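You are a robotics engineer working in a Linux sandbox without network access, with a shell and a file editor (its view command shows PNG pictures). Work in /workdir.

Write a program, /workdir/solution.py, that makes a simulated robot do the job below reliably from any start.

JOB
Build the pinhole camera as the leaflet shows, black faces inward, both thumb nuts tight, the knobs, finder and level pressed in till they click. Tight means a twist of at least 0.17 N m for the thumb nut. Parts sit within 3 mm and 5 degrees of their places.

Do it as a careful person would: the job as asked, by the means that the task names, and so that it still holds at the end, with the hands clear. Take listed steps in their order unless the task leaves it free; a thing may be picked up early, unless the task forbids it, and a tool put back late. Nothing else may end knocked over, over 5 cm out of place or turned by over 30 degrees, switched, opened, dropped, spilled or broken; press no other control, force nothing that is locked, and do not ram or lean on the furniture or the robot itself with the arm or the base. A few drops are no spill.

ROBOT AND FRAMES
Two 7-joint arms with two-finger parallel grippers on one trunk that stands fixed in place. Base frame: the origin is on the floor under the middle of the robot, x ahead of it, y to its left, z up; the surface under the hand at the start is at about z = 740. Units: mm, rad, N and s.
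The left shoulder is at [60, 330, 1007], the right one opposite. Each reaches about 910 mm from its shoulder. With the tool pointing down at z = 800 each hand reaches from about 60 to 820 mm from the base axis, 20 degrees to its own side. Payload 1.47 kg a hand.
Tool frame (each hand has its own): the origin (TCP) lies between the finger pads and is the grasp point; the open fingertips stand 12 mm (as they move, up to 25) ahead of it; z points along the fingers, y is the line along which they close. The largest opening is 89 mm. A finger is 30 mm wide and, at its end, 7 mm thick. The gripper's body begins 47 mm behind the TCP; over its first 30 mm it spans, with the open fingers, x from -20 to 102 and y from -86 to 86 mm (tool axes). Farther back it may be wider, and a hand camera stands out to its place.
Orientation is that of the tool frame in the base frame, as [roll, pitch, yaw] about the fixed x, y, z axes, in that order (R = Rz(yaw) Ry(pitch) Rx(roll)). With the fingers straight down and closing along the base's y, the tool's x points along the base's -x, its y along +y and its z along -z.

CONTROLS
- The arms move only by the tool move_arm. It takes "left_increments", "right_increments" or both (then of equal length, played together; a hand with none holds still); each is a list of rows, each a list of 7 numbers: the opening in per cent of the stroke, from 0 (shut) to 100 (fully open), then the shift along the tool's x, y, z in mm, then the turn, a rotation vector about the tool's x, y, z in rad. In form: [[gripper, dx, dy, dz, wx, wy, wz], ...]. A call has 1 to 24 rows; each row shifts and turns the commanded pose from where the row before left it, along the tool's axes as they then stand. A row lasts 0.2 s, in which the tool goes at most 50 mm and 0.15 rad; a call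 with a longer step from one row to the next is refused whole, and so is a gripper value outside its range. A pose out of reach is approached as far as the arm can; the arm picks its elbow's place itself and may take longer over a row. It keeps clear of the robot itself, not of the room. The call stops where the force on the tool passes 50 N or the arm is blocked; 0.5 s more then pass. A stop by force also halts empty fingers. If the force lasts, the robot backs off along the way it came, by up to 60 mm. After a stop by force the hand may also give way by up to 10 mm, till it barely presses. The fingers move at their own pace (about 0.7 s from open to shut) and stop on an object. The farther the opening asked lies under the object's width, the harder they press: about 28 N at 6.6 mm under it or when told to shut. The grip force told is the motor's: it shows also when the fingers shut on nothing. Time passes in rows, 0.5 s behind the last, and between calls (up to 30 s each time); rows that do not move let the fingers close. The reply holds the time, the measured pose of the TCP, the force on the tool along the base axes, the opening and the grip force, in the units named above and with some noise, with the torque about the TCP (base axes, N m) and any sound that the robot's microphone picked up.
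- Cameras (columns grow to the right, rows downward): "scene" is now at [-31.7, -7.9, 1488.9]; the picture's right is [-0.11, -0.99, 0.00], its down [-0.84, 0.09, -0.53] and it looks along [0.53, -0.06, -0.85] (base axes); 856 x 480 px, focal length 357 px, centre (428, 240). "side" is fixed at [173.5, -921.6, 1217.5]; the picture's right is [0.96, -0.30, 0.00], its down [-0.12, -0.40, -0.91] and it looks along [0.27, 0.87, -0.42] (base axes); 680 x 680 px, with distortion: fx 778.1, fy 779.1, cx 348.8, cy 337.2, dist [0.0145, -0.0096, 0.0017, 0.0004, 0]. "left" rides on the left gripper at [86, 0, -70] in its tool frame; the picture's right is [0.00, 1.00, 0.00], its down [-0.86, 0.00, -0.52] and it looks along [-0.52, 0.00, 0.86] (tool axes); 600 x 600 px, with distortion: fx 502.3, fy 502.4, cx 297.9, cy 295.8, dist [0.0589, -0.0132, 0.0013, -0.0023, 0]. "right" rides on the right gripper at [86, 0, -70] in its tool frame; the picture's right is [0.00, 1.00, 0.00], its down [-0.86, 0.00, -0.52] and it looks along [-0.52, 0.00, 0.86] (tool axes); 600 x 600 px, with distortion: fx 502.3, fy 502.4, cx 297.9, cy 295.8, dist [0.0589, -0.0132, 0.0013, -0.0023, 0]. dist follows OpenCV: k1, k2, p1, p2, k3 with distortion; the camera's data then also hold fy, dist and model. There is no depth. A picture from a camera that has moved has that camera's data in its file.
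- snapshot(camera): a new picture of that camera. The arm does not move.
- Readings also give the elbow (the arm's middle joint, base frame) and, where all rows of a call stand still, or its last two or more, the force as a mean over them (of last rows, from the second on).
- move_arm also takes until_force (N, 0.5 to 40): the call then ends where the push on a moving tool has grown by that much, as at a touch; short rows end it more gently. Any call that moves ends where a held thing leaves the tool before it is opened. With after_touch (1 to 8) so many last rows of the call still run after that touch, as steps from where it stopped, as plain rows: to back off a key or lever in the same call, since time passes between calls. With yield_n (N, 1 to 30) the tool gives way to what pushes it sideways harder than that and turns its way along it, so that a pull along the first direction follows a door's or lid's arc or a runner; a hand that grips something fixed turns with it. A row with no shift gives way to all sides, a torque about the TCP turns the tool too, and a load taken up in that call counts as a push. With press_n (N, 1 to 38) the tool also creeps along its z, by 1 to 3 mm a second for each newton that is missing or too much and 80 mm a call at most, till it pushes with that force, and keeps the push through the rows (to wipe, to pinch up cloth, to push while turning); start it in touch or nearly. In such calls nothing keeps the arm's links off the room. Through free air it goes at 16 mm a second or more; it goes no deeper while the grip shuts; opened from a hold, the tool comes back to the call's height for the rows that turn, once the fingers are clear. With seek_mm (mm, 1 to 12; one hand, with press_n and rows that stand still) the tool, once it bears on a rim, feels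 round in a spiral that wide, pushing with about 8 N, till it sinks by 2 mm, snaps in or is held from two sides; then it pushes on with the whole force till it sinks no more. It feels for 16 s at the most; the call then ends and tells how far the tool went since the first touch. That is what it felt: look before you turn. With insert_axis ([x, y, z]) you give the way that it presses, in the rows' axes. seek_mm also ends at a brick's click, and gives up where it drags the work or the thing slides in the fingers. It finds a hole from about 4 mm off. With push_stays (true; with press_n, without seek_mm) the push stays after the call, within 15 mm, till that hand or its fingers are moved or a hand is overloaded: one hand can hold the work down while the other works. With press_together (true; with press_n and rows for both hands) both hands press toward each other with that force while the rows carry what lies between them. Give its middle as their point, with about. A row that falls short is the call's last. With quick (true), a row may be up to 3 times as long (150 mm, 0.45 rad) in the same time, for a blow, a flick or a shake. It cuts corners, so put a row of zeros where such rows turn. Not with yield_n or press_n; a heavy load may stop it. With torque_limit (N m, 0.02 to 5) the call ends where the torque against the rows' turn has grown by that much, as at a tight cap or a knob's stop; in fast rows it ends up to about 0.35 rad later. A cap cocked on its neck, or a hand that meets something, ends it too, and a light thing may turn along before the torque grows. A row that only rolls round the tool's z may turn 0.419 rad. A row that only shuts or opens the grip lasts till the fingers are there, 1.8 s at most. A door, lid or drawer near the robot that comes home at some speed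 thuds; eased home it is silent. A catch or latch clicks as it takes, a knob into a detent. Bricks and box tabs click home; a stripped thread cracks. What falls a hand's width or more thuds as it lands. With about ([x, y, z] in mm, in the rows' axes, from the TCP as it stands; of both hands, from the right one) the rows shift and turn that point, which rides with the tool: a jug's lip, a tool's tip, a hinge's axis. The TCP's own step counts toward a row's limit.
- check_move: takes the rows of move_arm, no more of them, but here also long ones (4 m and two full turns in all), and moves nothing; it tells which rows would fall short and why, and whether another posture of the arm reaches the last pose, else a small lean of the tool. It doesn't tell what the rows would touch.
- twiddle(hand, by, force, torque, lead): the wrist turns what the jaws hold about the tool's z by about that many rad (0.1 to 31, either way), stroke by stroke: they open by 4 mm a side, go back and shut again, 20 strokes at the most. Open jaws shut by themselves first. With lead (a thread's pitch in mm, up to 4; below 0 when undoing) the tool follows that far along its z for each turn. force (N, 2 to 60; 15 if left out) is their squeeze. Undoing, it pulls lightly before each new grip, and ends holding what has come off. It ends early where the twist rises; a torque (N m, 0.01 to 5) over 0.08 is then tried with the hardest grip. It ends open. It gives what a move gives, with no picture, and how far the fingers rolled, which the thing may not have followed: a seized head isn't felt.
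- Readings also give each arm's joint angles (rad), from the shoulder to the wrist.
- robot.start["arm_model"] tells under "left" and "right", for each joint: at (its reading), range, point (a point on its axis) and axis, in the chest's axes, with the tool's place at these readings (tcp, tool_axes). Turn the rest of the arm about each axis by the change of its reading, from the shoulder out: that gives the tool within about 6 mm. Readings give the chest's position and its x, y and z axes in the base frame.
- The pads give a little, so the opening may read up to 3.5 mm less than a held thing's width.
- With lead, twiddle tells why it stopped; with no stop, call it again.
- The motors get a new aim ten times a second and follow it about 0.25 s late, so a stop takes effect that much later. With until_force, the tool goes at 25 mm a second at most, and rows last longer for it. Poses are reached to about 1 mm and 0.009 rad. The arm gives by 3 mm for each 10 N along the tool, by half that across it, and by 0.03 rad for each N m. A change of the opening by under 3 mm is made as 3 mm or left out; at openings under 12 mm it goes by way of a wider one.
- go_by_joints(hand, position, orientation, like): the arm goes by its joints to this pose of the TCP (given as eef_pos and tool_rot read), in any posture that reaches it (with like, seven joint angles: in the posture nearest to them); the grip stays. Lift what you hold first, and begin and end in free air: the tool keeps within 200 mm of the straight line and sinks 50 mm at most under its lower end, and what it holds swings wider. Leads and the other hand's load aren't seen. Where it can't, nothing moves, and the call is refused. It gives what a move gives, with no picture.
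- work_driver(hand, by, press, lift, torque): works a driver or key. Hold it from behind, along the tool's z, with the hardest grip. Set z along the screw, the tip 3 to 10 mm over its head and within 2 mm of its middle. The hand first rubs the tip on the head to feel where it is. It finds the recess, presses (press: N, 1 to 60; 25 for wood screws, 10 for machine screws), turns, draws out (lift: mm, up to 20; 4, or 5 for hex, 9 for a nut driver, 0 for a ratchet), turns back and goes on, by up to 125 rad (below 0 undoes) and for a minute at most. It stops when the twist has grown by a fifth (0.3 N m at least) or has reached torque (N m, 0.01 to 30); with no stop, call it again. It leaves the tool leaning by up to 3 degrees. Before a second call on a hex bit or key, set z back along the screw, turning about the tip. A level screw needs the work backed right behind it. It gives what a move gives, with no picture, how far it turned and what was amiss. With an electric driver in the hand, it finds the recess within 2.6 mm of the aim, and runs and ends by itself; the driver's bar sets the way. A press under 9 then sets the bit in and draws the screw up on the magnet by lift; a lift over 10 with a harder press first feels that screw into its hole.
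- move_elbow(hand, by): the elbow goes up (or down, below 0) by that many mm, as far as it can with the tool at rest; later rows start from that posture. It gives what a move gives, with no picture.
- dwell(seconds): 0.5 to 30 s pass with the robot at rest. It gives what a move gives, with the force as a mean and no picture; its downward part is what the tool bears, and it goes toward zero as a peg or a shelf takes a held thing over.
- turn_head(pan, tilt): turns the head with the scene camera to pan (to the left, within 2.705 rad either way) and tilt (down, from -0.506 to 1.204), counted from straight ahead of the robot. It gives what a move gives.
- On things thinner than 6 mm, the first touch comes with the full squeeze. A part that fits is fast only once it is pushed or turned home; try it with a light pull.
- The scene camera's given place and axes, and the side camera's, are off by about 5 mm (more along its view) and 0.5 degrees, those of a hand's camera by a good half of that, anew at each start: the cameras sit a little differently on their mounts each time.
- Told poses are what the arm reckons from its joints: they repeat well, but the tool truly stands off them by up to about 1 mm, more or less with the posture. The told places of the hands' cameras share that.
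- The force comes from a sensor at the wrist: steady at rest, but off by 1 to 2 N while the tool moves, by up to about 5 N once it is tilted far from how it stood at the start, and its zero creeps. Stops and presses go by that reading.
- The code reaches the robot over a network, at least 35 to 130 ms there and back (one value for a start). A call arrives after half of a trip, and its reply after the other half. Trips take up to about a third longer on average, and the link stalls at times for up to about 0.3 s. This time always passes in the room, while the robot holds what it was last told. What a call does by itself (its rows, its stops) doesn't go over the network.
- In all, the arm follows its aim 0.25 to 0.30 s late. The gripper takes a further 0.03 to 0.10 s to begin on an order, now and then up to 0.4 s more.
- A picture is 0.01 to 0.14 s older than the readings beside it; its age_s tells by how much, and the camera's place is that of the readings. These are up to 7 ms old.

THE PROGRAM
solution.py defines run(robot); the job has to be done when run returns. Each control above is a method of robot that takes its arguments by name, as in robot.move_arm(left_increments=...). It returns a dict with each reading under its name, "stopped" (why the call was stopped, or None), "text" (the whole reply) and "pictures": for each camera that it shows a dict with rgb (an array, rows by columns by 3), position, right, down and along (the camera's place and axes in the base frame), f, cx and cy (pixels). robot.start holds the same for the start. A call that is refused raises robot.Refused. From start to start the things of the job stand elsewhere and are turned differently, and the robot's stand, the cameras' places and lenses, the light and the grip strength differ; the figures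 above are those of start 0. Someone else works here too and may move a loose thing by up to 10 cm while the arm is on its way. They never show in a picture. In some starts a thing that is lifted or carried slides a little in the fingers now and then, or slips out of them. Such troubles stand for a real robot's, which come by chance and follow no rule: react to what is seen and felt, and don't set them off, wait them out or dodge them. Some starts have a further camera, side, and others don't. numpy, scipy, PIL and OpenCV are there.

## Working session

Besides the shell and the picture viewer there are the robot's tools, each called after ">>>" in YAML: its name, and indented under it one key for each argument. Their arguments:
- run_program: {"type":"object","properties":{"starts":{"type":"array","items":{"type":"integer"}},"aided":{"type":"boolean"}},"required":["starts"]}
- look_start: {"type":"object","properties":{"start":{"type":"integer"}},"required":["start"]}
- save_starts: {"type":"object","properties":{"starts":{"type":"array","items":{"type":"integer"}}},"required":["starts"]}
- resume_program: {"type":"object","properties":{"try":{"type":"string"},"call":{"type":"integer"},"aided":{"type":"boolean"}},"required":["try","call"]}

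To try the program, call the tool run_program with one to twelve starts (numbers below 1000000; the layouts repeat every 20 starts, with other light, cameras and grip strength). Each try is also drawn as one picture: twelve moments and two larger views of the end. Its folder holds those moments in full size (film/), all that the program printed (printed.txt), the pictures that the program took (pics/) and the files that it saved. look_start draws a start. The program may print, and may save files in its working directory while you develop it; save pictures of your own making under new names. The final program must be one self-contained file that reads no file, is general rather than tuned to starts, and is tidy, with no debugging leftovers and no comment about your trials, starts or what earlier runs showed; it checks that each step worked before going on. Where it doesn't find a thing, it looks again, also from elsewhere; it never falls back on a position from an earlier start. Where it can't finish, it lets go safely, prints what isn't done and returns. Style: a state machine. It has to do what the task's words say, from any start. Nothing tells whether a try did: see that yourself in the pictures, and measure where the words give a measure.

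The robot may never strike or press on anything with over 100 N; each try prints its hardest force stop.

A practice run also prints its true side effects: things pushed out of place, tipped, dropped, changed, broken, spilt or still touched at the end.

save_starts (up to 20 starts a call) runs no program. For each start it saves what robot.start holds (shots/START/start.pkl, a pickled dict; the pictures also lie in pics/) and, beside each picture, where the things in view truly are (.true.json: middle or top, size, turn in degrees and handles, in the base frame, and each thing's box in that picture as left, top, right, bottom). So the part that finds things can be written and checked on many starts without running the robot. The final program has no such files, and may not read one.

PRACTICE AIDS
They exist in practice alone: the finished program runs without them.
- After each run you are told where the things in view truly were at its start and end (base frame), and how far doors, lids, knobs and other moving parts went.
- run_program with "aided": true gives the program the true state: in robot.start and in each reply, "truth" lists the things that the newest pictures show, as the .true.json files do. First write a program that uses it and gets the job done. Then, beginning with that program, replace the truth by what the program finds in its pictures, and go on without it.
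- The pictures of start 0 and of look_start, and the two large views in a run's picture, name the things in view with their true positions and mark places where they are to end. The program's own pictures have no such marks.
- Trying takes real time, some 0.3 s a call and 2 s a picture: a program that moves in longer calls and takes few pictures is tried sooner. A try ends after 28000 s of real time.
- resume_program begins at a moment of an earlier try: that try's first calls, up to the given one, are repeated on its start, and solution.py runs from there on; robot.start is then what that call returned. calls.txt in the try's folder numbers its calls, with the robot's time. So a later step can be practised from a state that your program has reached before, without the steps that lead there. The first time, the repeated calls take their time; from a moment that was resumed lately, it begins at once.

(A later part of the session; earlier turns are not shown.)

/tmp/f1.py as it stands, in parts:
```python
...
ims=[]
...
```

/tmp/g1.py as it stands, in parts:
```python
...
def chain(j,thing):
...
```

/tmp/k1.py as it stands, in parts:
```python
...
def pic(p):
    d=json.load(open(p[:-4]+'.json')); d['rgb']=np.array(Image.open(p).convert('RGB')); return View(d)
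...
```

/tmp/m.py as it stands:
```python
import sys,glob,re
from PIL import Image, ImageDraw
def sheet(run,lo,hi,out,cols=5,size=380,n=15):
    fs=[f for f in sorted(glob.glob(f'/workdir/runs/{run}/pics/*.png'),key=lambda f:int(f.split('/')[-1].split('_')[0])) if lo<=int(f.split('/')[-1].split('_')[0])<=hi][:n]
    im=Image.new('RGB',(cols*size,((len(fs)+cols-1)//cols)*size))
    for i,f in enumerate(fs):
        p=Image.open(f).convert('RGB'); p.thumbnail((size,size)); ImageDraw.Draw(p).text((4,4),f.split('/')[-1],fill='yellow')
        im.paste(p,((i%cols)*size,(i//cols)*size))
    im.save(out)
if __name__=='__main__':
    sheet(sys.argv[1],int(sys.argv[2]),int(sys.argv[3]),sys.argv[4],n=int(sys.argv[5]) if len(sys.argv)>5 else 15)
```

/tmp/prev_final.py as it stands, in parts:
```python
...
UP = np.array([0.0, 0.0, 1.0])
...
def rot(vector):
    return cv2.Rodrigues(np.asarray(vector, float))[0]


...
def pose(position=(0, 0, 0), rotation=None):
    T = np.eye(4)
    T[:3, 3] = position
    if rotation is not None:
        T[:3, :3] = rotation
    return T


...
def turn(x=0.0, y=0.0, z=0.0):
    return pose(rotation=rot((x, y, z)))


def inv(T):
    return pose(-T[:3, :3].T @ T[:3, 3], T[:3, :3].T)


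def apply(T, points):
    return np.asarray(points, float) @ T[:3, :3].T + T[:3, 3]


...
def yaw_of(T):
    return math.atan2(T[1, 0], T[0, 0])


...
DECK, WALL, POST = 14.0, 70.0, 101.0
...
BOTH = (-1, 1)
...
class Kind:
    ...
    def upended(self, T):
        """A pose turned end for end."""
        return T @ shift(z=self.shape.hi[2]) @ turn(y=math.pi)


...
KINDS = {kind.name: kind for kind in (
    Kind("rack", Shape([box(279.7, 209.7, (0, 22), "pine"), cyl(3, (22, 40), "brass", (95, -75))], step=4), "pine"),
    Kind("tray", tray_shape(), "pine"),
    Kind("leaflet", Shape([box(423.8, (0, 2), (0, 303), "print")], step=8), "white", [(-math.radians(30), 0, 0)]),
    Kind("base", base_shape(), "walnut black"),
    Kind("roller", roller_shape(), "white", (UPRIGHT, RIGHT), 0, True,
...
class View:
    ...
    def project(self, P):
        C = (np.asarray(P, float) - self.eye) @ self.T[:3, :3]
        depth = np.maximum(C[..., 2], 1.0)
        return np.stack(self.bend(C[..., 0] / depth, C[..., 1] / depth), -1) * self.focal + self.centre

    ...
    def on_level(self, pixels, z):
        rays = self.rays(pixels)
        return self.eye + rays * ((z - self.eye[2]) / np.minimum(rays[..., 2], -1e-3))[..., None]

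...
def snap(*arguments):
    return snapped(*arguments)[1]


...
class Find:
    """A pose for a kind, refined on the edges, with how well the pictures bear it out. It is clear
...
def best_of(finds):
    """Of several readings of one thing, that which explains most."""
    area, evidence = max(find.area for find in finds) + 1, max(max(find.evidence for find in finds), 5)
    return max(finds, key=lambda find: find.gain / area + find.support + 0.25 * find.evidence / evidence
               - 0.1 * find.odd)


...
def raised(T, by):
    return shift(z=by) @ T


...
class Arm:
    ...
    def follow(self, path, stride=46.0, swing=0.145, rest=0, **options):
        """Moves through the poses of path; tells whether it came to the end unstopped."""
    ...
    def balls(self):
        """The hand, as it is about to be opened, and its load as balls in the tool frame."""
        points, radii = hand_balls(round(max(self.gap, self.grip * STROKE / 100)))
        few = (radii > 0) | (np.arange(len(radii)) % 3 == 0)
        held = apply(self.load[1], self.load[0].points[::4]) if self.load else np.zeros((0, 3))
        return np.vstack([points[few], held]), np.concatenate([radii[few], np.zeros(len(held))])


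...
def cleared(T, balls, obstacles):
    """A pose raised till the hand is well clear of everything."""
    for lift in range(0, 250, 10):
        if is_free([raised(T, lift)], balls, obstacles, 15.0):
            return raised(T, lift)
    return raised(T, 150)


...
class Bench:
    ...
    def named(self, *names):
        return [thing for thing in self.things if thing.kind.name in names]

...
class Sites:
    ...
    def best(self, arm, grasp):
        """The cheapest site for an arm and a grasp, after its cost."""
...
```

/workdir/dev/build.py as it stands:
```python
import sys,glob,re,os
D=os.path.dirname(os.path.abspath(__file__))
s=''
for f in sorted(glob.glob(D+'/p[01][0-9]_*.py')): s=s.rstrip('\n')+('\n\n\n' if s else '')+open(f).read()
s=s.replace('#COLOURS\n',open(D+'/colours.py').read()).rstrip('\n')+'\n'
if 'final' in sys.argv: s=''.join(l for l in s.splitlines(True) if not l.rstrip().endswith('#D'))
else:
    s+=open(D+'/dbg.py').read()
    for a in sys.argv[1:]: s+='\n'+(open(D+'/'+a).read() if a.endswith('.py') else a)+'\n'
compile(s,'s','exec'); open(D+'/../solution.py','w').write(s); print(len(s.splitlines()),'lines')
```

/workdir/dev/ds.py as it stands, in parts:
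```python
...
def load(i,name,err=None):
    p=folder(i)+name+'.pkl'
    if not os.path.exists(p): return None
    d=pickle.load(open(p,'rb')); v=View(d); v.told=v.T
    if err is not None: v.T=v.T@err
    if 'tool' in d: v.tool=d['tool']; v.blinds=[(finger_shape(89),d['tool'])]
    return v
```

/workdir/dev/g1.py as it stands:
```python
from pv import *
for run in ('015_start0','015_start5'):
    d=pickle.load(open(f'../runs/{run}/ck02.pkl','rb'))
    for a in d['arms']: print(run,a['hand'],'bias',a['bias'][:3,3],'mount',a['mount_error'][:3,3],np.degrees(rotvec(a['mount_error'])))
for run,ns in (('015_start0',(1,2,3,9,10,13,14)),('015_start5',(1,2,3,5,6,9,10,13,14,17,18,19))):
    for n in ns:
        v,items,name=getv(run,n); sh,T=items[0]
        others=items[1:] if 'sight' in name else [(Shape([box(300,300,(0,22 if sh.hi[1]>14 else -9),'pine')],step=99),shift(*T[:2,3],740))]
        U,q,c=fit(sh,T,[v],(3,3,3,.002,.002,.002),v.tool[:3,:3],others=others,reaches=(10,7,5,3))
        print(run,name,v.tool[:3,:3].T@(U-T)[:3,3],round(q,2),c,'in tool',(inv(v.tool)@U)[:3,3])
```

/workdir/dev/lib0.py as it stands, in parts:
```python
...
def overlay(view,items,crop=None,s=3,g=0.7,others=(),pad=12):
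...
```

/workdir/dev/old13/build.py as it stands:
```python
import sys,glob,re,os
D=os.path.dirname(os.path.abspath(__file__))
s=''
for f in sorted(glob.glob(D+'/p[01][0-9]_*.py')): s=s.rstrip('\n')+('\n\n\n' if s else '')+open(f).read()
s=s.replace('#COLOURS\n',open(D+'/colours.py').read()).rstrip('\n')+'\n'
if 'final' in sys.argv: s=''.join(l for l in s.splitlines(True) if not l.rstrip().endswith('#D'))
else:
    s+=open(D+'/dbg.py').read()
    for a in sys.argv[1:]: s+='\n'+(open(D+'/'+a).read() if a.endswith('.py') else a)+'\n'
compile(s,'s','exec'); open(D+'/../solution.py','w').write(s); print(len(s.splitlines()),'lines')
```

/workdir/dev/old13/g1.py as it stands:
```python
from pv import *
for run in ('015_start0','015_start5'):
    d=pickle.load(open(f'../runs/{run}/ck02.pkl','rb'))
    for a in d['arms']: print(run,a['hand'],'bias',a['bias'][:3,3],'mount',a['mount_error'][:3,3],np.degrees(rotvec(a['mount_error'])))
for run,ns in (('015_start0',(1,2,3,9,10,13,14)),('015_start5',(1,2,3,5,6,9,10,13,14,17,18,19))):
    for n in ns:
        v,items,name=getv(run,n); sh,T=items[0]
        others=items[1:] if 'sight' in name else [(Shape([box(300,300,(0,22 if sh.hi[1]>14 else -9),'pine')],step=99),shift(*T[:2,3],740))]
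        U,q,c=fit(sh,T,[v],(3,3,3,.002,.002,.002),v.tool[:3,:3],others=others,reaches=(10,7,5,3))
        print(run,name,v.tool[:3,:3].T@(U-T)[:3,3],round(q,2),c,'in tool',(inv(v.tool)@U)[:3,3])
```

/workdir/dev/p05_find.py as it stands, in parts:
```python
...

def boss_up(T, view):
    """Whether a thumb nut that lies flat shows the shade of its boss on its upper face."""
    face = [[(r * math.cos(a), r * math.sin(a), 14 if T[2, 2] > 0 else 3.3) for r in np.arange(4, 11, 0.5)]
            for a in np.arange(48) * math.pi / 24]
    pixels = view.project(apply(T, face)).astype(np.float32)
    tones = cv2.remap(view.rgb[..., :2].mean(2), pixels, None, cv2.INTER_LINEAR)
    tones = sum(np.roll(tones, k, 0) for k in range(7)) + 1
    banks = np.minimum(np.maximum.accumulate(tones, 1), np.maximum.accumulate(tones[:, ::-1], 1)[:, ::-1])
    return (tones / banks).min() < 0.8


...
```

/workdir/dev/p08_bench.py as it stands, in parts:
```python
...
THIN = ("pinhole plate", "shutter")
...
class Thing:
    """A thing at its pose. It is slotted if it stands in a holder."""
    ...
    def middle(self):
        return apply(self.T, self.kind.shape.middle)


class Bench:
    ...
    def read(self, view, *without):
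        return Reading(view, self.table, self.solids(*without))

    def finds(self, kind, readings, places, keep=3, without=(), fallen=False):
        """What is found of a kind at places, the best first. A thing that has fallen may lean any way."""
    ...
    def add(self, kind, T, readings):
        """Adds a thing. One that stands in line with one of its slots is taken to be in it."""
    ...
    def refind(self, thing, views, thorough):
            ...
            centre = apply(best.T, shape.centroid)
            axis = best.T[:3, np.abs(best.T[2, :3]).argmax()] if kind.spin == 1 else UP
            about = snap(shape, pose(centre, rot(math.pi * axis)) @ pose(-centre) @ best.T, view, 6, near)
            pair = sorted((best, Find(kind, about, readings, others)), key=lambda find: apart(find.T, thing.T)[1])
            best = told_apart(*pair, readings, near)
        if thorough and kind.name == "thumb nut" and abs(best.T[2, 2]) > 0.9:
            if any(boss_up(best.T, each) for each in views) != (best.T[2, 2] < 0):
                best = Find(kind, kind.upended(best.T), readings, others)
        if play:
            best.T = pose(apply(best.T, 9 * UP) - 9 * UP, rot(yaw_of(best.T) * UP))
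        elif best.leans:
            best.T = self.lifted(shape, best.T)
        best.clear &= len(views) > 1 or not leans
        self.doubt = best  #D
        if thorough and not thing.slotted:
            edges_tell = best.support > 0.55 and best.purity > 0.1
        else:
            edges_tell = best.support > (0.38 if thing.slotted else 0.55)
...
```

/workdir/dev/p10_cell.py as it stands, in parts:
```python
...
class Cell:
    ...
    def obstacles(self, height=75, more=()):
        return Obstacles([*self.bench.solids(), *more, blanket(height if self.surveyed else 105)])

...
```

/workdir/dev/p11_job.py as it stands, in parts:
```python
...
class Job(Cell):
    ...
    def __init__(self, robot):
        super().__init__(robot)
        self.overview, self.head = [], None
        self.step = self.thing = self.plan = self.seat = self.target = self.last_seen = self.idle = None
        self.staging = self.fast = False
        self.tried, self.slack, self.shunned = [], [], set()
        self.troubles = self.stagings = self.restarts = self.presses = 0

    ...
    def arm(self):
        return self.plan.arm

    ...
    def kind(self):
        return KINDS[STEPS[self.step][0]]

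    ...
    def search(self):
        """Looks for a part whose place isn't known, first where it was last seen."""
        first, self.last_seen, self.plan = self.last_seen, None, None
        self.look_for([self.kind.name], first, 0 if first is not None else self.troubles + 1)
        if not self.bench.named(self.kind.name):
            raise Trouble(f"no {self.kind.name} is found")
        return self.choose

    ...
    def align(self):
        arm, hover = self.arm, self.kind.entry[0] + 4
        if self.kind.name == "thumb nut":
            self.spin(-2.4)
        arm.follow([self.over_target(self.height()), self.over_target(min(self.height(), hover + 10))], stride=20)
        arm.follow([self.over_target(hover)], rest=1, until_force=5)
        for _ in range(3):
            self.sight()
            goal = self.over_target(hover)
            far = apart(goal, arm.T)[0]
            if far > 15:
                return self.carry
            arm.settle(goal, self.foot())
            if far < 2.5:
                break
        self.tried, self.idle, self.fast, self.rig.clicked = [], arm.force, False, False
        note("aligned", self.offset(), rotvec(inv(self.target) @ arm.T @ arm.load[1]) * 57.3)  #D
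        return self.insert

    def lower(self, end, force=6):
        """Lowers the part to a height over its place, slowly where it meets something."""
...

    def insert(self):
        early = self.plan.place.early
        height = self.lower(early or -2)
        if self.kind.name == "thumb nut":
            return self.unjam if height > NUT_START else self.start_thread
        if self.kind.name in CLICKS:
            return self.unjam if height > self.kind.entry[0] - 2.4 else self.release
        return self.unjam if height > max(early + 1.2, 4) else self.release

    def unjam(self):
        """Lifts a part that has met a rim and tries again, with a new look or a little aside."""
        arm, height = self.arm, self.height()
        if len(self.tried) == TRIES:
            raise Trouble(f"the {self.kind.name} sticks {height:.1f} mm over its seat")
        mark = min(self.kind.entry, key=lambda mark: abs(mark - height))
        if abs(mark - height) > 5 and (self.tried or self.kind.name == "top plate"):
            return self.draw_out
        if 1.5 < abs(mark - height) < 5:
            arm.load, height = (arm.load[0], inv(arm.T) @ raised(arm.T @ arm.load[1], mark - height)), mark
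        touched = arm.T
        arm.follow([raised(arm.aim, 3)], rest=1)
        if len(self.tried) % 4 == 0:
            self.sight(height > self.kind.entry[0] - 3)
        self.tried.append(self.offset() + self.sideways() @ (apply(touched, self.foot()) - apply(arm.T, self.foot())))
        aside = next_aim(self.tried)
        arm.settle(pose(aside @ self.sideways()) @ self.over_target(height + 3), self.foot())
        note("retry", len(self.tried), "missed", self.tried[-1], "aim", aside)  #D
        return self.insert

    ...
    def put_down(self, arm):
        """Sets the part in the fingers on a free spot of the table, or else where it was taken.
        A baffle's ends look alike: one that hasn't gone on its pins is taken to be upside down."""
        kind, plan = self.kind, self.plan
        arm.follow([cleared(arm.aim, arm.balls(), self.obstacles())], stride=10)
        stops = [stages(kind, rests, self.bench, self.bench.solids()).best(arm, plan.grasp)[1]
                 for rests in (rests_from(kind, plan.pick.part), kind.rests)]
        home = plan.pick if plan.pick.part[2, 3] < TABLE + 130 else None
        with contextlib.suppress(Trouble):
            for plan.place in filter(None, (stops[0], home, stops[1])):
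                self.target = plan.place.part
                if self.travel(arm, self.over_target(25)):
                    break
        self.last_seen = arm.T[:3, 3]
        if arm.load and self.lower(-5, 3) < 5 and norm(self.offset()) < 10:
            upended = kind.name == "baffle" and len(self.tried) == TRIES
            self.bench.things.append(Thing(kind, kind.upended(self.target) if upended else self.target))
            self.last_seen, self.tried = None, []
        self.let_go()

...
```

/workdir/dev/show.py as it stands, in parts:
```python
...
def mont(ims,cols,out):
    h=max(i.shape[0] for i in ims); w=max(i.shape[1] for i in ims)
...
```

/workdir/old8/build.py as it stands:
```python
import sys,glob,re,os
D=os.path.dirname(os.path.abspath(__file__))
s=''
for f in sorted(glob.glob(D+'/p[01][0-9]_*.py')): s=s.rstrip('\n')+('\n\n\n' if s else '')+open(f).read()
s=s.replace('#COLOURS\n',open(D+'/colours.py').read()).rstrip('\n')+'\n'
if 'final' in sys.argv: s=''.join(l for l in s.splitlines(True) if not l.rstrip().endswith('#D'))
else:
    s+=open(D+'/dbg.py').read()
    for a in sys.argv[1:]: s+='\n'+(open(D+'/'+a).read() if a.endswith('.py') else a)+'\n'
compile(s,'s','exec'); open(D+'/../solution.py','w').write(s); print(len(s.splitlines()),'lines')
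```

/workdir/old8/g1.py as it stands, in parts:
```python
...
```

```bash
cd /workdir/dev; export OMP_NUM_THREADS=1; grep -ln "def boss_up" p*.py; sed -n 326,340p p11_job.py; python - <<'E'
import glob
def sub(f,a,b):
    s=open(f).read(); assert s.count(a)==1,(f,a,s.count(a)); open(f,'w').write(s.replace(a,b))
f=[p for p in glob.glob('p*.py') if 'def boss_up' in open(p).read()][0]
sub(f,"def boss_up(T, view):",'''def dowels_up(T, view):
    """Whether an end block that stands on end shows the holes for the dowels in its upper face."""
    def tones(xs, ys):
        pixels = view.project(apply(T, [[(x, y, WALL if T[2, 2] > 0 else 0) for x in xs] for y in ys]))
        return cv2.remap(view.rgb[..., 0], pixels.astype(np.float32), None, cv2.INTER_LINEAR) + 1.0

    spot = np.linspace(-3, 3, 13)
    return all(np.quantile(tones(spot, k * 13 + spot), 0.25) < 0.6 * np.median(tones(spot, k * 21 + spot))
               for k in BOTH)


def boss_up(T, view):''')
sub('p08_bench.py','''        if play:
            best.T = pose(apply(best.T, 9 * UP)''','''        if thorough and kind.name == "end block" and abs(best.T[2, 2]) > 0.9:
            if any(dowels_up(best.T, each) for each in views) != (best.T[2, 2] < 0):
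                best.T = kind.upended(best.T) @ turn(z=math.pi)
        if play:
            best.T = pose(apply(best.T, 9 * UP)''')
sub('p11_job.py','''        height = self.lower(early or -2)
        if self.kind.name == "thumb nut":''','''        height = self.lower(early or -2)
        if self.kind.name in THIN and max(early + 1.2, 4) < height < self.kind.entry[0] - (1.5 if self.rims else 5):
            height = self.lower(early or -2, 8)
        if self.kind.name == "thumb nut":''')
sub('p11_job.py','''    def insert(self):
''','''    def insert(self):
        """Lowers the part home. A thin plate that binds in its rails gets a firmer push."""
''')
sub('p11_job.py','''        if 1.5 < abs(mark - height) < 5:
            arm.load, height = (arm.load[0], inv(arm.T) @ raised(arm.T @ arm.load[1], mark - height)), mark
''','''        if 1.5 < abs(mark - height) < 5 and not (self.kind.name in THIN and mark in self.rims):
            arm.load, height = (arm.load[0], inv(arm.T) @ raised(arm.T @ arm.load[1], mark - height)), mark
        self.rims.add(mark)
''')
sub('p11_job.py',"self.tried, self.idle, self.fast, self.rig.clicked = [], arm.force, False, False","self.tried, self.rims, self.idle, self.fast, self.rig.clicked = [], set(), arm.force, False, False")
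sub('p11_job.py',"self.tried, self.slack, self.shunned = [], [], set()","self.tried, self.rims, self.slack, self.shunned = [], set(), [], set()")
sub('p11_job.py','''        arm.follow([cleared(arm.aim, arm.balls(), self.obstacles())], stride=10)
        stops =''','''        arm.follow([raised(cleared(arm.aim, arm.balls(), self.obstacles()), 20)], stride=10)
        stops =''')
E
python build.py; cat > /tmp/n1.py <<'E'
import sys; sys.path.insert(0,'/tmp')
from g1 import *
from k1 import pic
j=ck('040_start115',6); b=j.bench; kind=KINDS['end block']
b.things=[]; b.clutter=[]
def test(path,mid,yaw,reps=((0,0,0),)):
    v=pic(path); T=pose(np.array([mid[0],mid[1],740.]),rot(np.radians(yaw)*UP))
    th=Thing(kind,T); b.things=[th]
    rs=[b.read(v,th)]; f=best_of([Find(kind,snap(kind.shape,T,v,12,[]),rs,[])]+b.finds(kind,rs,[th.middle],10,(th,)))
    print(path[-28:],f.middle.round(),round(f.T[2,2],2),'sup %.2f'%f.support,'dowels',dowels_up(f.T,v),flush=True)
for n in (969,974,1059,1064):
    p=f'/workdir/runs/042_start137/pics/{n}_right.png'; v=pic(p); m=v.on_level(np.array([298.,315. if n in(969,1059) else 330.]),810)
    test(p,m,np.degrees(np.arctan2(-v.T[1,1],-v.T[0,1]))+180)
E
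timeout 100 python /tmp/n1.py -q 2>&1 | tail -8; grep -n "^def chain" -A22 /tmp/g1.py
```

```text
p05_find.py
            self.spin(-2.4)
        arm.follow([self.over_target(self.height()), self.over_target(min(self.height(), hover + 10))], stride=20)
        arm.follow([self.over_target(hover)], rest=1, until_force=5)
        for _ in range(3):
            self.sight()
            goal = self.over_target(hover)
            far = apart(goal, arm.T)[0]
            if far > 15:
                return self.carry
            arm.settle(goal, self.foot())
            if far < 2.5:
                break
        self.tried, self.idle, self.fast, self.rig.clicked = [], arm.force, False, False
        note("aligned", self.offset(), rotvec(inv(self.target) @ arm.T @ arm.load[1]) * 57.3)  #D
        return self.insert
3152 lines
_start137/pics/969_right.png [520. -77. 775.] 1.0 sup 0.63 dowels True
_start137/pics/974_right.png [520. -76. 775.] 1.0 sup 0.41 dowels True
start137/pics/1059_right.png [523. -80. 775.] 1.0 sup 0.70 dowels True
start137/pics/1064_right.png [523. -80. 775.] 1.0 sup 0.50 dowels True
3:def chain(j,thing):
4-    out=''; j.thing=thing; j.stagings=0; j.shunned=set(); j.within_reach=lambda p:True; j.troubles=1; b=j.bench
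5-    for it in range(8):
6-        t=time.time()
7-        try: nxt=j.make_plan()
8-        except Trouble: return out+' NOWAY(%.0fs)'%(time.time()-t)
9-        if nxt==j.shove:
10-            t1=time.time(); arms=sorted(j.arms,key=lambda arm:-arm.side*thing.middle[1]); j.troubles+=1; dr,s=next(((d,s) for d in ((True,False) if j.troubles%2 else (False,True)) for s in shoves(thing,b,arms,d)),(0,None))
11-            if s is None: return out+' NOSHOVE(%.0f+%.0fs)'%(t1-t,time.time()-t1)
12-            arm,tool,stroke=s; out+=' %s(%s %d deg %s %.0f+%.0fs)'%('drag' if dr else 'shove',arm.hand[0],tilts(tool)*57.3,stroke[:2].round(),t1-t,time.time()-t1)
13-            j.last=(tool,stroke,thing.T.copy()); thing.T=pose(0.92*stroke)@thing.T; continue
14-        p=j.plan; hand=p.then
15-        out+=' %s%s%.1f/%d-%d'%('H' if hand else 'S'*j.staging,p.arm.hand[0],p.cost,tilts(p.pick.tool)*57.3+.5,tilts(p.place.tool)*57.3+.5)+('(%.0fs)'%(time.time()-t) if time.time()-t>6 else '')
16-        if hand: out+='>%.1f/%d-%d'%(hand.cost,tilts(hand.pick.tool)*57.3+.5,tilts(hand.place.tool)*57.3+.5)
17-        if not j.staging or hand: return out
18-        thing.T=p.place.part; thing.slotted=False; j.stagings+=1
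19-    return out+' ...'
20-if __name__=='__main__':
21-  for run,step,n in (('038_start103',10,57),('038_start105',16,160)):
22-    j=ck(run,step); b=j.bench; v,items=gv(run,n); T=items[0][1]
23-    th=min(b.named(j.kind.name),key=lambda t:norm(t.T[:3,3]-T[:3,3])); th.T=T; th.slotted=False; th.sure=True
24-    print(run,th.middle,T[2,:3],chain(j,th),flush=True)
25-    if hasattr(j,'last'):
```

```bash
cd /workdir/dev; export OMP_NUM_THREADS=1; grep -n "def gv" -A8 /tmp/f1.py /tmp/g1.py /tmp/*.py | head -12; ls ../runs/037_start77 | head -12; cat > /tmp/n2.py <<'E'
import sys; sys.path.insert(0,'/tmp')
from g1 import *
kind=KINDS['end block']
for run,step in (('040_start115',6),('040_start116',7),('041_start123',6),('041_start128',7)):
    try: j=ck(run,step)
    except Exception as e: print(run,e); continue
    b=j.bench; th=b.named('end block')[0]
    c=th.middle; th.T=kind.upended(pose(np.array([c[0],c[1],740.]),rot(yaw_of(th.T)*UP)))@turn(z=math.pi); th.sure=True
    print(run,th.middle.round(),th.T[2,:3].round(1),chain(j,th),flush=True)
E
timeout 200 python /tmp/n2.py -q 2>&1 | tail -8
```

```text
/tmp/k10.py:4:def gv(run,n):
/tmp/k10.py-5-    d,items=pickle.load(open(glob.glob(f'/workdir/runs/{run}/v{n:03d}_*')[0],'rb')); d.pop('_tones',0)
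/tmp/k10.py-6-    v=View.__new__(View); v.__dict__.update(d); v.rgb=cv2.imdecode(d['rgb'],1)[...,::-1].copy(); v.blinds=[(finger_shape(round(d['gap'])),v.tool)]
/tmp/k10.py-7-    return v,items
/tmp/k10.py-8-j=ck('023_start5',18); b=j.bench; arm=j.arms[0]
/tmp/k10.py-9-v,it=gv('023_start5',33); H=inv(v.tool)@it[1][1]
/tmp/k10.py-10-for n in range(33,44):
/tmp/k10.py-11-    v,it=gv('023_start5',n); arm.load=(KINDS['shutter'].shape,H); print(n,end=' ')
/tmp/k10.py-12-    j.fit_load(arm,v,H,True)
--
/tmp/k12.py:4:def gv(p):
/tmp/k12.py-5-    d,items=pickle.load(open(p,'rb')); d.pop('_tones',0)
calls.txt
ck00.pkl
ck01.pkl
ck02.pkl
ck03.pkl
ck04.pkl
ck05.pkl
ck06.pkl
ck07.pkl
ck08.pkl
ck09.pkl
ck10.pkl
040_start115 [ 381. -126.  775.] [ 0.  0. -1.]  Sl12.7/30-60 Sl6.8/30-60 l1.5/0-0
040_start116 [ 752. -394.  775.] [ 0.  0. -1.]  Hr3.7/15-89(7s)>3.7/91-15
041_start123 [ 335. -179.  775.] [ 0.  0. -1.]  Sr13.1/45-45 l5.6/45-45
041_start128 [590.  74. 775.] [ 0.  0. -1.]  Sr12.9/45-45 Sl6.8/30-60 l1.6/0-0
```

```bash
cd /workdir/runs; python /tmp/m.py 042_start132 0 0 /tmp/x.png 1; ls 042_start132/pics | grep png | sort -n | awk -F_ '$1>640 && $1<900' | tr '\n' ' '; grep -c . 042_start132/calls.txt
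```

```text
642_right.png 651_right.png 654_right.png 663_right.png 667_right.png 676_left.png 682_left.png 685_left.png 688_left.png 691_left.png 694_left.png 697_left.png 702_right.png 705_right.png 710_left.png 715_right.png 718_right.png 722_right.png 726_right.png 734_left.png 740_left.png 743_left.png 746_left.png 749_left.png 752_left.png 756_left.png 763_right.png 768_left.png 771_left.png 776_right.png 779_right.png 784_left.png 789_right.png 792_right.png 796_right.png 806_left.png 815_left.png 824_left.png 828_left.png 833_left.png 841_left.png 844_left.png 857_left.png 862_left.png 865_left.png 870_right.png 875_left.png 880_right.png 885_left.png 890_right.png 893_right.png 899_left.png 1247
```

View /workdir/runs/042_start132/film.png

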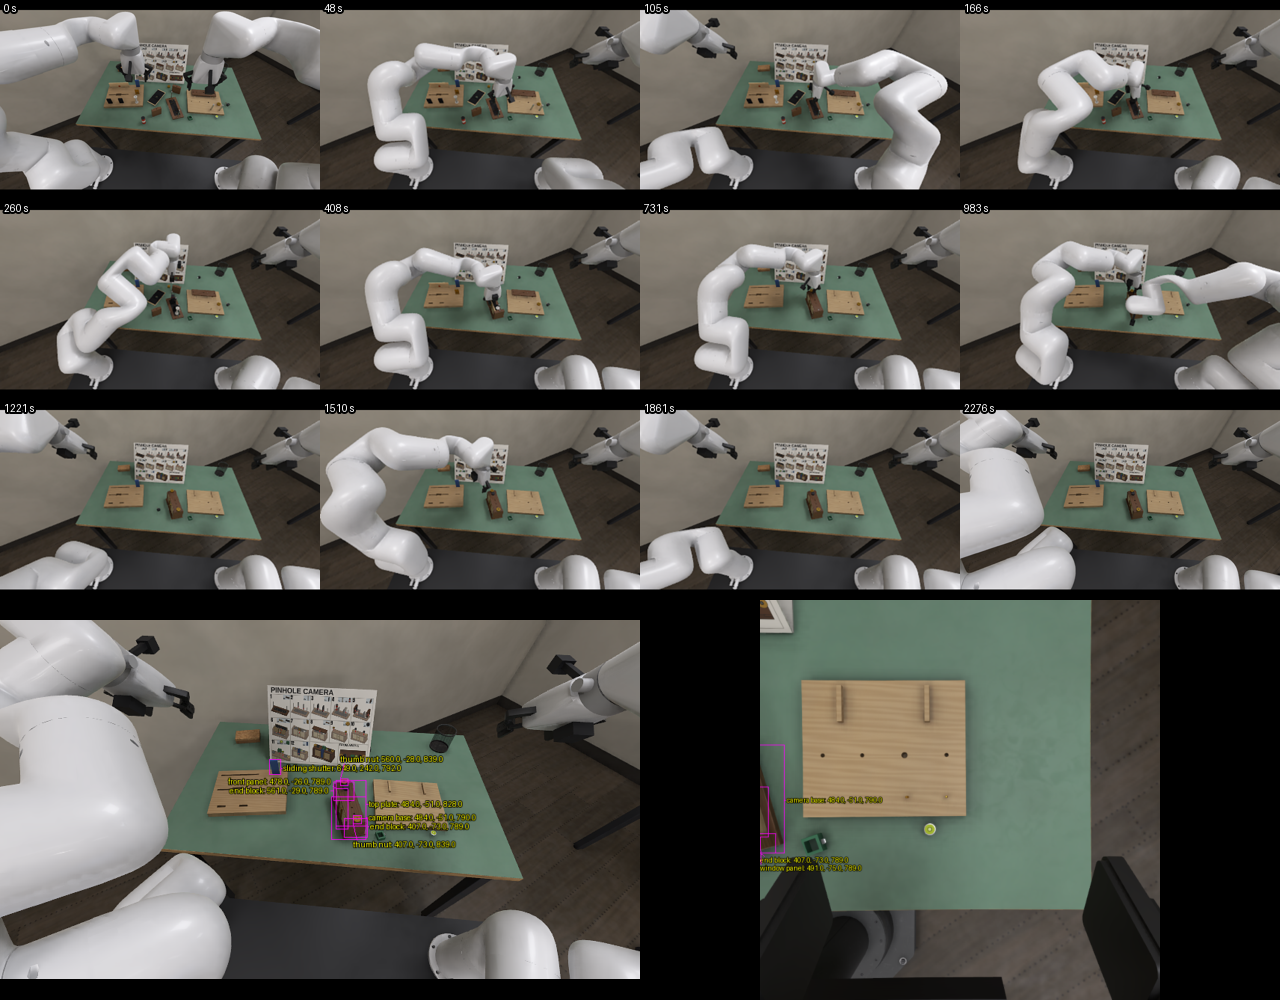

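```bash
cd /workdir/dev; export OMP_NUM_THREADS=1; python /tmp/m.py 042_start132 789 900 /workdir/v/a.png 20; cat > /tmp/n3.py <<'E'
import sys; sys.path.insert(0,'/tmp')
from g1 import *
import pickle
kind=KINDS['end block']; N=0; hits=[]; ims=[]; rat=[]
def ratio(T,view):
    def tones(xs, ys):
        pixels = view.project(apply(T, [[(x, y, WALL if T[2, 2] > 0 else 0) for x in xs] for y in ys]))
        return cv2.remap(view.rgb[..., 0], pixels.astype(np.float32), None, cv2.INTER_LINEAR) + 1.0
    spot = np.linspace(-3, 3, 13)
    return max(np.quantile(tones(spot, k * 13 + spot), 0.25)/np.median(tones(spot, k * 21 + spot)) for k in BOTH)
for p in sorted(glob.glob('/workdir/runs/03[6-9]_*/v*inspect*')+glob.glob('/workdir/runs/04[01]_*/v*inspect*')):
    if 'block' not in p and not re.search(r'_0?[67]_',p) and 0: continue
    run=p.split('/')[-2]; n=int(p.split('/')[-1][1:4])
    if n>90: continue
    try: d,items=pickle.load(open(p,'rb'))
    except Exception: continue
    if not items: continue
    sh,T=items[0]
    sh=sh if not isinstance(sh,str) else KINDS[sh].shape
    if abs(sh.hi[1]-32.9)>0.2 or abs(T[2,2])<0.9: continue
    v,_=gv(run,n); N+=1; r=ratio(T,v); rat.append(r)
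    if dowels_up(T,v): hits.append((run,n,round(r,2))); ims.append(overlay(v,[(sh,T)],(150,150,450,450),1.0))
print(N,hits,np.sort(rat)[:14].round(2))
if ims: mont(ims[:12],6,'/workdir/v/b.png')
from k1 import pic
E
sed -i '1a import re' /tmp/n3.py; timeout 200 python /tmp/n3.py -q 2>&1 | tail -8
```

```text
Traceback (most recent call last):
  File "/tmp/n3.py", line 21, in <module>
    if abs(sh.hi[1]-32.9)>0.2 or abs(T[2,2])<0.9: continue
           ^^^^^
AttributeError: 'tuple' object has no attribute 'hi'
```

View /workdir/v/a.png

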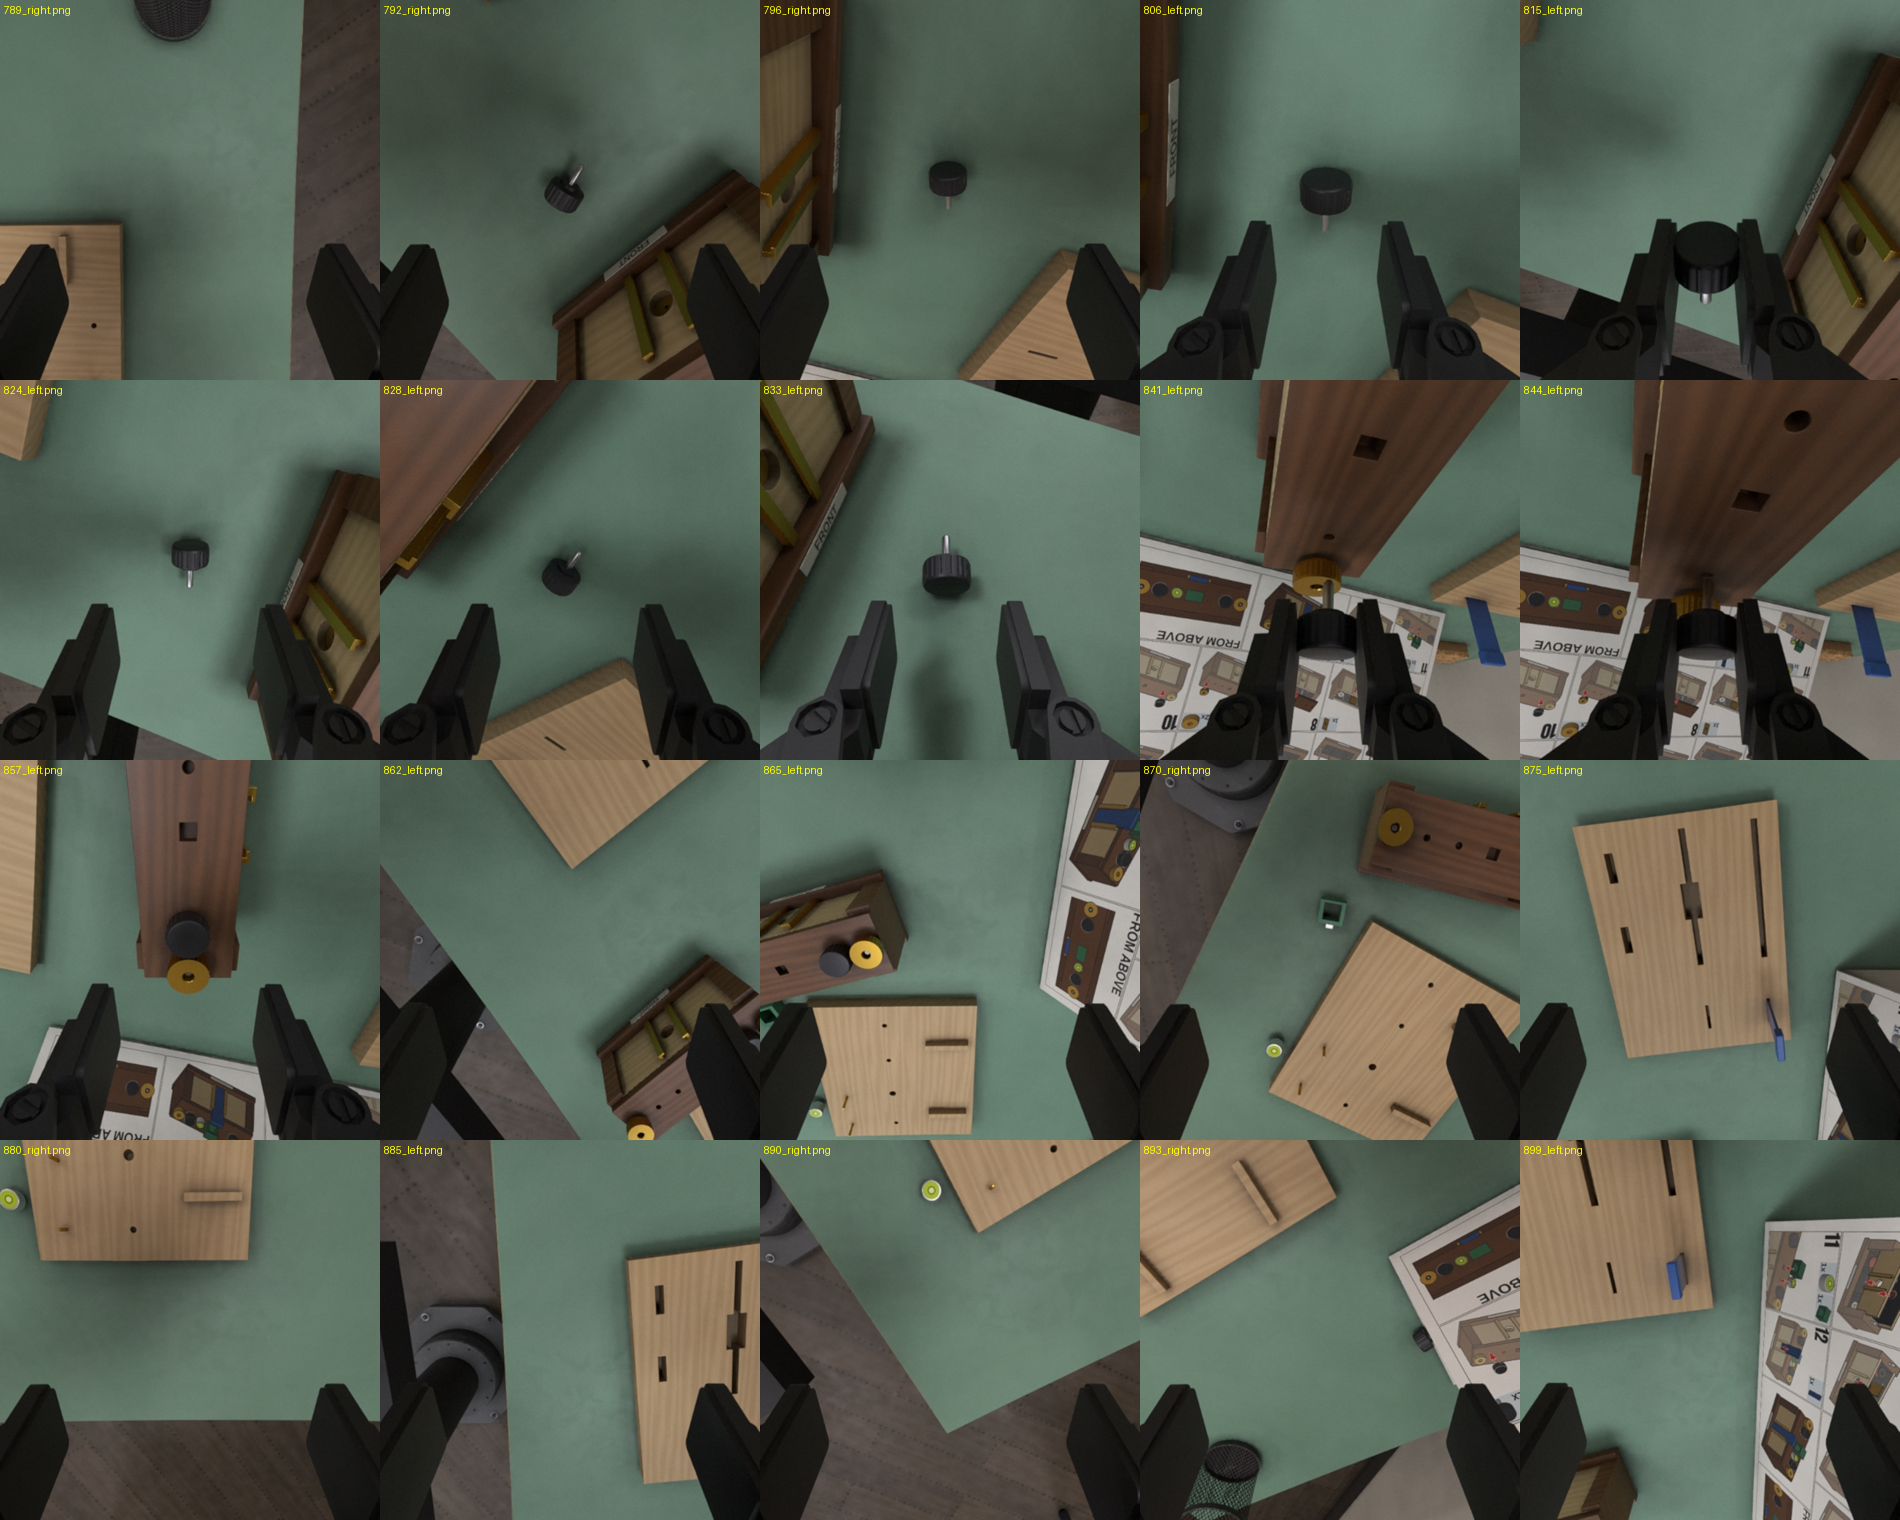

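```bash
cd /workdir/dev; export OMP_NUM_THREADS=1; grep -n "def show" -A22 dbg.py | head -40; python /tmp/m.py 042_start132 663 780 /workdir/v/a.png 25; grep -n "def is_open" -A12 p08_bench.py; grep -n "def seek" -A28 p08_bench.py | grep -v '#D'
```

```text
14:def show(tag,view,items,thing=None):
15-    if thing is not None:
16-        ok=items; f=ok or _JOB[0].bench.doubt; items=[(f.kind.shape,f.T)]
17-        note(tag,thing.kind.name,'moved' if ok else 'NOT FOUND',f.middle-thing.middle,apart(f.T,thing.T)[1]*57.3,'zz',f.T[2,2],'merit',f.merit,f.purity,f.support,f.halo)
18-    _N[1]+=1
19-    d=dict({k:v for k,v in view.__dict__.items() if k not in('tones','ridges')},blinds=[],rgb=cv2.imencode('.webp',view.rgb[...,::-1],[cv2.IMWRITE_WEBP_QUALITY,95])[1])
20-    d['gap']=view.blinds[0][0].boxes[3,1,1]*2-17 if view.blinds else 0
21-    pickle.dump((d,[((sh.solids,sh.discs,sh.lines,sh.step),T) for sh,T in items]),open(f'v{_N[1]:03d}_{tag}.pkl','wb'))
22-    note('pic',f'v{_N[1]:03d}_{tag}')
23-class _Proxy:
24-    def __init__(self,r): self.r=r; self.start=r.start; self.Refused=r.Refused
25-    def __getattr__(self,name):
26-        f=getattr(self.r,name)
27-        def g(**k):
28-            _N[0]+=1
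29-            r=f(**k)
30-            if 'time' in r: _N[2]=r['time']
31-            if r.get('stopped'): note('STOPPED',name,r['stopped'])
32-            for key in r:
33-                if 'sound' in key or 'hear' in key: note('SOUND',key,r[key])
34-            x={k:r[k] for k in r if not re.search("eef_pos|tool_rot|ft_force|mean force|moment|finger_gap|gripper_force|joint|elbow|chest|head pan|^time|^text|^pictures|^stopped|heard|truth",k)}
35-            if x and name not in("snapshot","check_move") and (name!="move_arm" or "seek_mm" in k or "torque_limit" in k): note("TEXT",x)
36-            return r
104:    def is_open(self, point):
105-        """Whether a point lies over the table and not within what is built already."""
106-        shape, T = self.base.solid
107-        return margin_in(self.table, point[:2]) > 3 and shape.distance(apply(inv(T), point)[None])[0] > -1
108-
109-    def spots(self):
110-        """Points just over the table, the holders and the camera, where a small part could lie."""
111-        places = np.array(grid(range(200, 821, 25), range(-650, 651, 25)), float)
112-        points = np.column_stack([places, self.floor(places) + 8])
113-        free = [shape.distance(apply(inv(T), points)) > 5.5 for shape, T in self.solids()]
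114-        return points[np.all(free, 0) & (margin_in(self.table, places) > 5)]
115-
116-    def read(self, view, *without):
169:    def seek(self, name, readings, least=FOUND, fallen=False):
170-        """Adds and returns the things of a kind that aren't known yet, as far as the readings show them."""
171-        kind, count, known = KINDS[name], self.missing(name), len(self.things)
172-        if count > 0:
173-            sought = loaded(kind) if name in SLOTS else kind
174-            places = seeds(kind, readings, count + 3 + len(self.mistakes), self.floor)
175-            if fallen:
176-                places += [place for place in seeds(kind, readings, 3, self.floor, list(set(kind.shape.paints)))
177-                           if all(norm(place - other) > 8 for other in places)]
178-            finds = self.finds(sought, readings, places, fallen=fallen)
179-            if kind.jaws:
180-                finds = [find for find in finds if find.evidence > 0 and self.is_open(find.middle)]
181-            for find in finds:
182-                find.merit -= 2 * max((0.85 if fallen else 0.6) - find.in_view(readings), 0)
183-                find.merit -= 0.7 * any(shape.distance(apply(inv(T), find.middle)[None])[0] < 12
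184-                                        for shape, T in self.clutter)
185-                doubts = sum(kind is other and norm(find.middle - place) < 25 for other, place in self.mistakes)
186-                find.merit = FOUND + (find.merit - FOUND) / (1 + doubts + (fallen and self.clashes(find)))
187-            for find in sorted(finds, key=lambda find: -find.merit)[:count]:
188-                if find.merit > least:
190-                    thing = self.add(kind, find.T, readings)
191-                    if name in SLOTS:
192-                        self.unpack(thing, readings)
193-        return self.things[known:]
194-
195-    def clashes(self, find):
196-        """Whether much of a find lies within things that are known."""
197-        points = apply(find.T, find.kind.shape.skin[0][::7])
--
202:    def seek_leaflet(self, readings):
203-        """Adds the leaflet, which faces the robot, by its outline in the last reading."""
204-        kind, view = KINDS["leaflet"], readings[-1].view
205-        starts = [pose((x, y, TABLE + 1), rot((yaw - QUARTER) * UP) @ kind.rests[0])
206-                  for x, y, _ in seeds(kind, readings, 3, self.floor) for yaw in np.linspace(-0.24, 0.24, 7)]
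207-        tried = [snapped(kind.shape, T, view, 160, count=55) for T in starts]
208-        finds = [Find(kind, T, readings) for _, T in sorted(tried, key=lambda item: -item[0])[:4]]
209-        for find in sorted(finds, key=lambda find: -find.merit)[:1]:
211-            if find.merit > FOUND:
212-                self.add(kind, find.T, readings)
213-                self.add(PROP, level(find.T), readings)
214-
215-    def refind(self, thing, views, thorough):
216-        """Finds a known thing again in close views; if thorough, however it lies and is turned.
217-        A thin plate may lean in its slot: it is then given as the fingers will set it upright."""
218-        kind, shape, others, view = thing.kind, thing.kind.shape, self.solids(thing), views[0]
219-        readings, near = [self.read(each, thing) for each in views], near_to(others, shape, thing.T)
220-        middle = thing.middle + nudge(shape, thing.T, readings[0], 8, 9)
221-        middle = view.on_level(view.project(middle), thing.middle[2])
222-        play = {"roll": 0.025, "spin": 0.04} if thing.slotted and kind.name in THIN else {}
223-        finds = [Find(kind, T, readings, others, **play) for T in (thing.T, snap(shape, thing.T, view, 10, near))]
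224-        finds.append(Find(kind, pose(middle - thing.middle) @ thing.T, readings, others, odd=True, **play))
225-        if thorough and not thing.slotted:
226-            finds += self.finds(kind, readings, [middle], 10, (thing,))
227-        best = best_of(finds)
228-        if thorough and kind.name in SMALL:
229-            centre = apply(best.T, shape.centroid)
230-            best = best_of([best] + [Find(kind, T, readings, others, odd)
```

View /workdir/v/a.png

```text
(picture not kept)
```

```bash
cd /workdir/dev; export OMP_NUM_THREADS=1; sed -i 's/^    sh=sh if not.*$/    sh=kind.shape if len(sh[0])==len(kind.shape.solids) and len(sh[1])==len(kind.shape.discs) and str(sh[0])==str(kind.shape.solids) else None/; s/^    if abs(sh.hi\[1\]-32.9)>0.2 or/    if sh is None or/' /tmp/n3.py; timeout 120 python /tmp/n3.py -q 2>&1 | tail -8
```

```text
124 [] [0.88 0.88 0.89 0.89 0.89 0.9  0.9  0.91 0.91 0.92 0.92 0.92 0.92 0.93]
```

```bash
cd /workdir/dev; python build.py final; python /tmp/lint.py; diff old13/solution_final.py ../solution.py; cd /workdir; python -B -c "import solution"; mkdir -p dev/old14; cp dev/*.py dev/old14/; cp solution.py dev/old14/solution_final.py
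```

```text
3023 lines
unused []
unknown set()
attrs never read set()
long []
['    def is_open(self, point):', '                finds = [find for find in finds if find.evidence > 0 and self.is_open(find.middle)]', '                print(f"{state.__name__}: {trouble}")', '        print("Not done: " + ", ".join(left) if left else "The camera is built.")']
1115a1116,1126
> def dowels_up(T, view):
>     """Whether an end block that stands on end shows the holes for the dowels in its upper face."""
>     def tones(xs, ys):
>         pixels = view.project(apply(T, [[(x, y, WALL if T[2, 2] > 0 else 0) for x in xs] for y in ys]))
>         return cv2.remap(view.rgb[..., 0], pixels.astype(np.float32), None, cv2.INTER_LINEAR) + 1.0
> 
>     spot = np.linspace(-3, 3, 13)
>     return all(np.quantile(tones(spot, k * 13 + spot), 0.25) < 0.6 * np.median(tones(spot, k * 21 + spot))
>                for k in BOTH)
> 
> 
1727a1739,1741
>         if thorough and kind.name == "end block" and abs(best.T[2, 2]) > 0.9:
>             if any(dowels_up(best.T, each) for each in views) != (best.T[2, 2] < 0):
>                 best.T = kind.upended(best.T) @ turn(z=math.pi)
2479c2493
<         self.tried, self.slack, self.shunned = [], [], set()
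---
>         self.tried, self.rims, self.slack, self.shunned = [], set(), [], set()
2774c2788
<         self.tried, self.idle, self.fast, self.rig.clicked = [], arm.force, False, False
---
>         self.tried, self.rims, self.idle, self.fast, self.rig.clicked = [], set(), arm.force, False, False
2789a2804
>         """Lowers the part home. A thin plate that binds in its rails gets a firmer push."""
2791a2807,2808
>         if self.kind.name in THIN and max(early + 1.2, 4) < height < self.kind.entry[0] - (1.5 if self.rims else 5):
>             height = self.lower(early or -2, 8)
2806c2823
<         if 1.5 < abs(mark - height) < 5:
---
>         if 1.5 < abs(mark - height) < 5 and not (self.kind.name in THIN and mark in self.rims):
2807a2825
>         self.rims.add(mark)
2977c2995
<         arm.follow([cleared(arm.aim, arm.balls(), self.obstacles())], stride=10)
---
>         arm.follow([raised(cleared(arm.aim, arm.balls(), self.obstacles()), 20)], stride=10)
```

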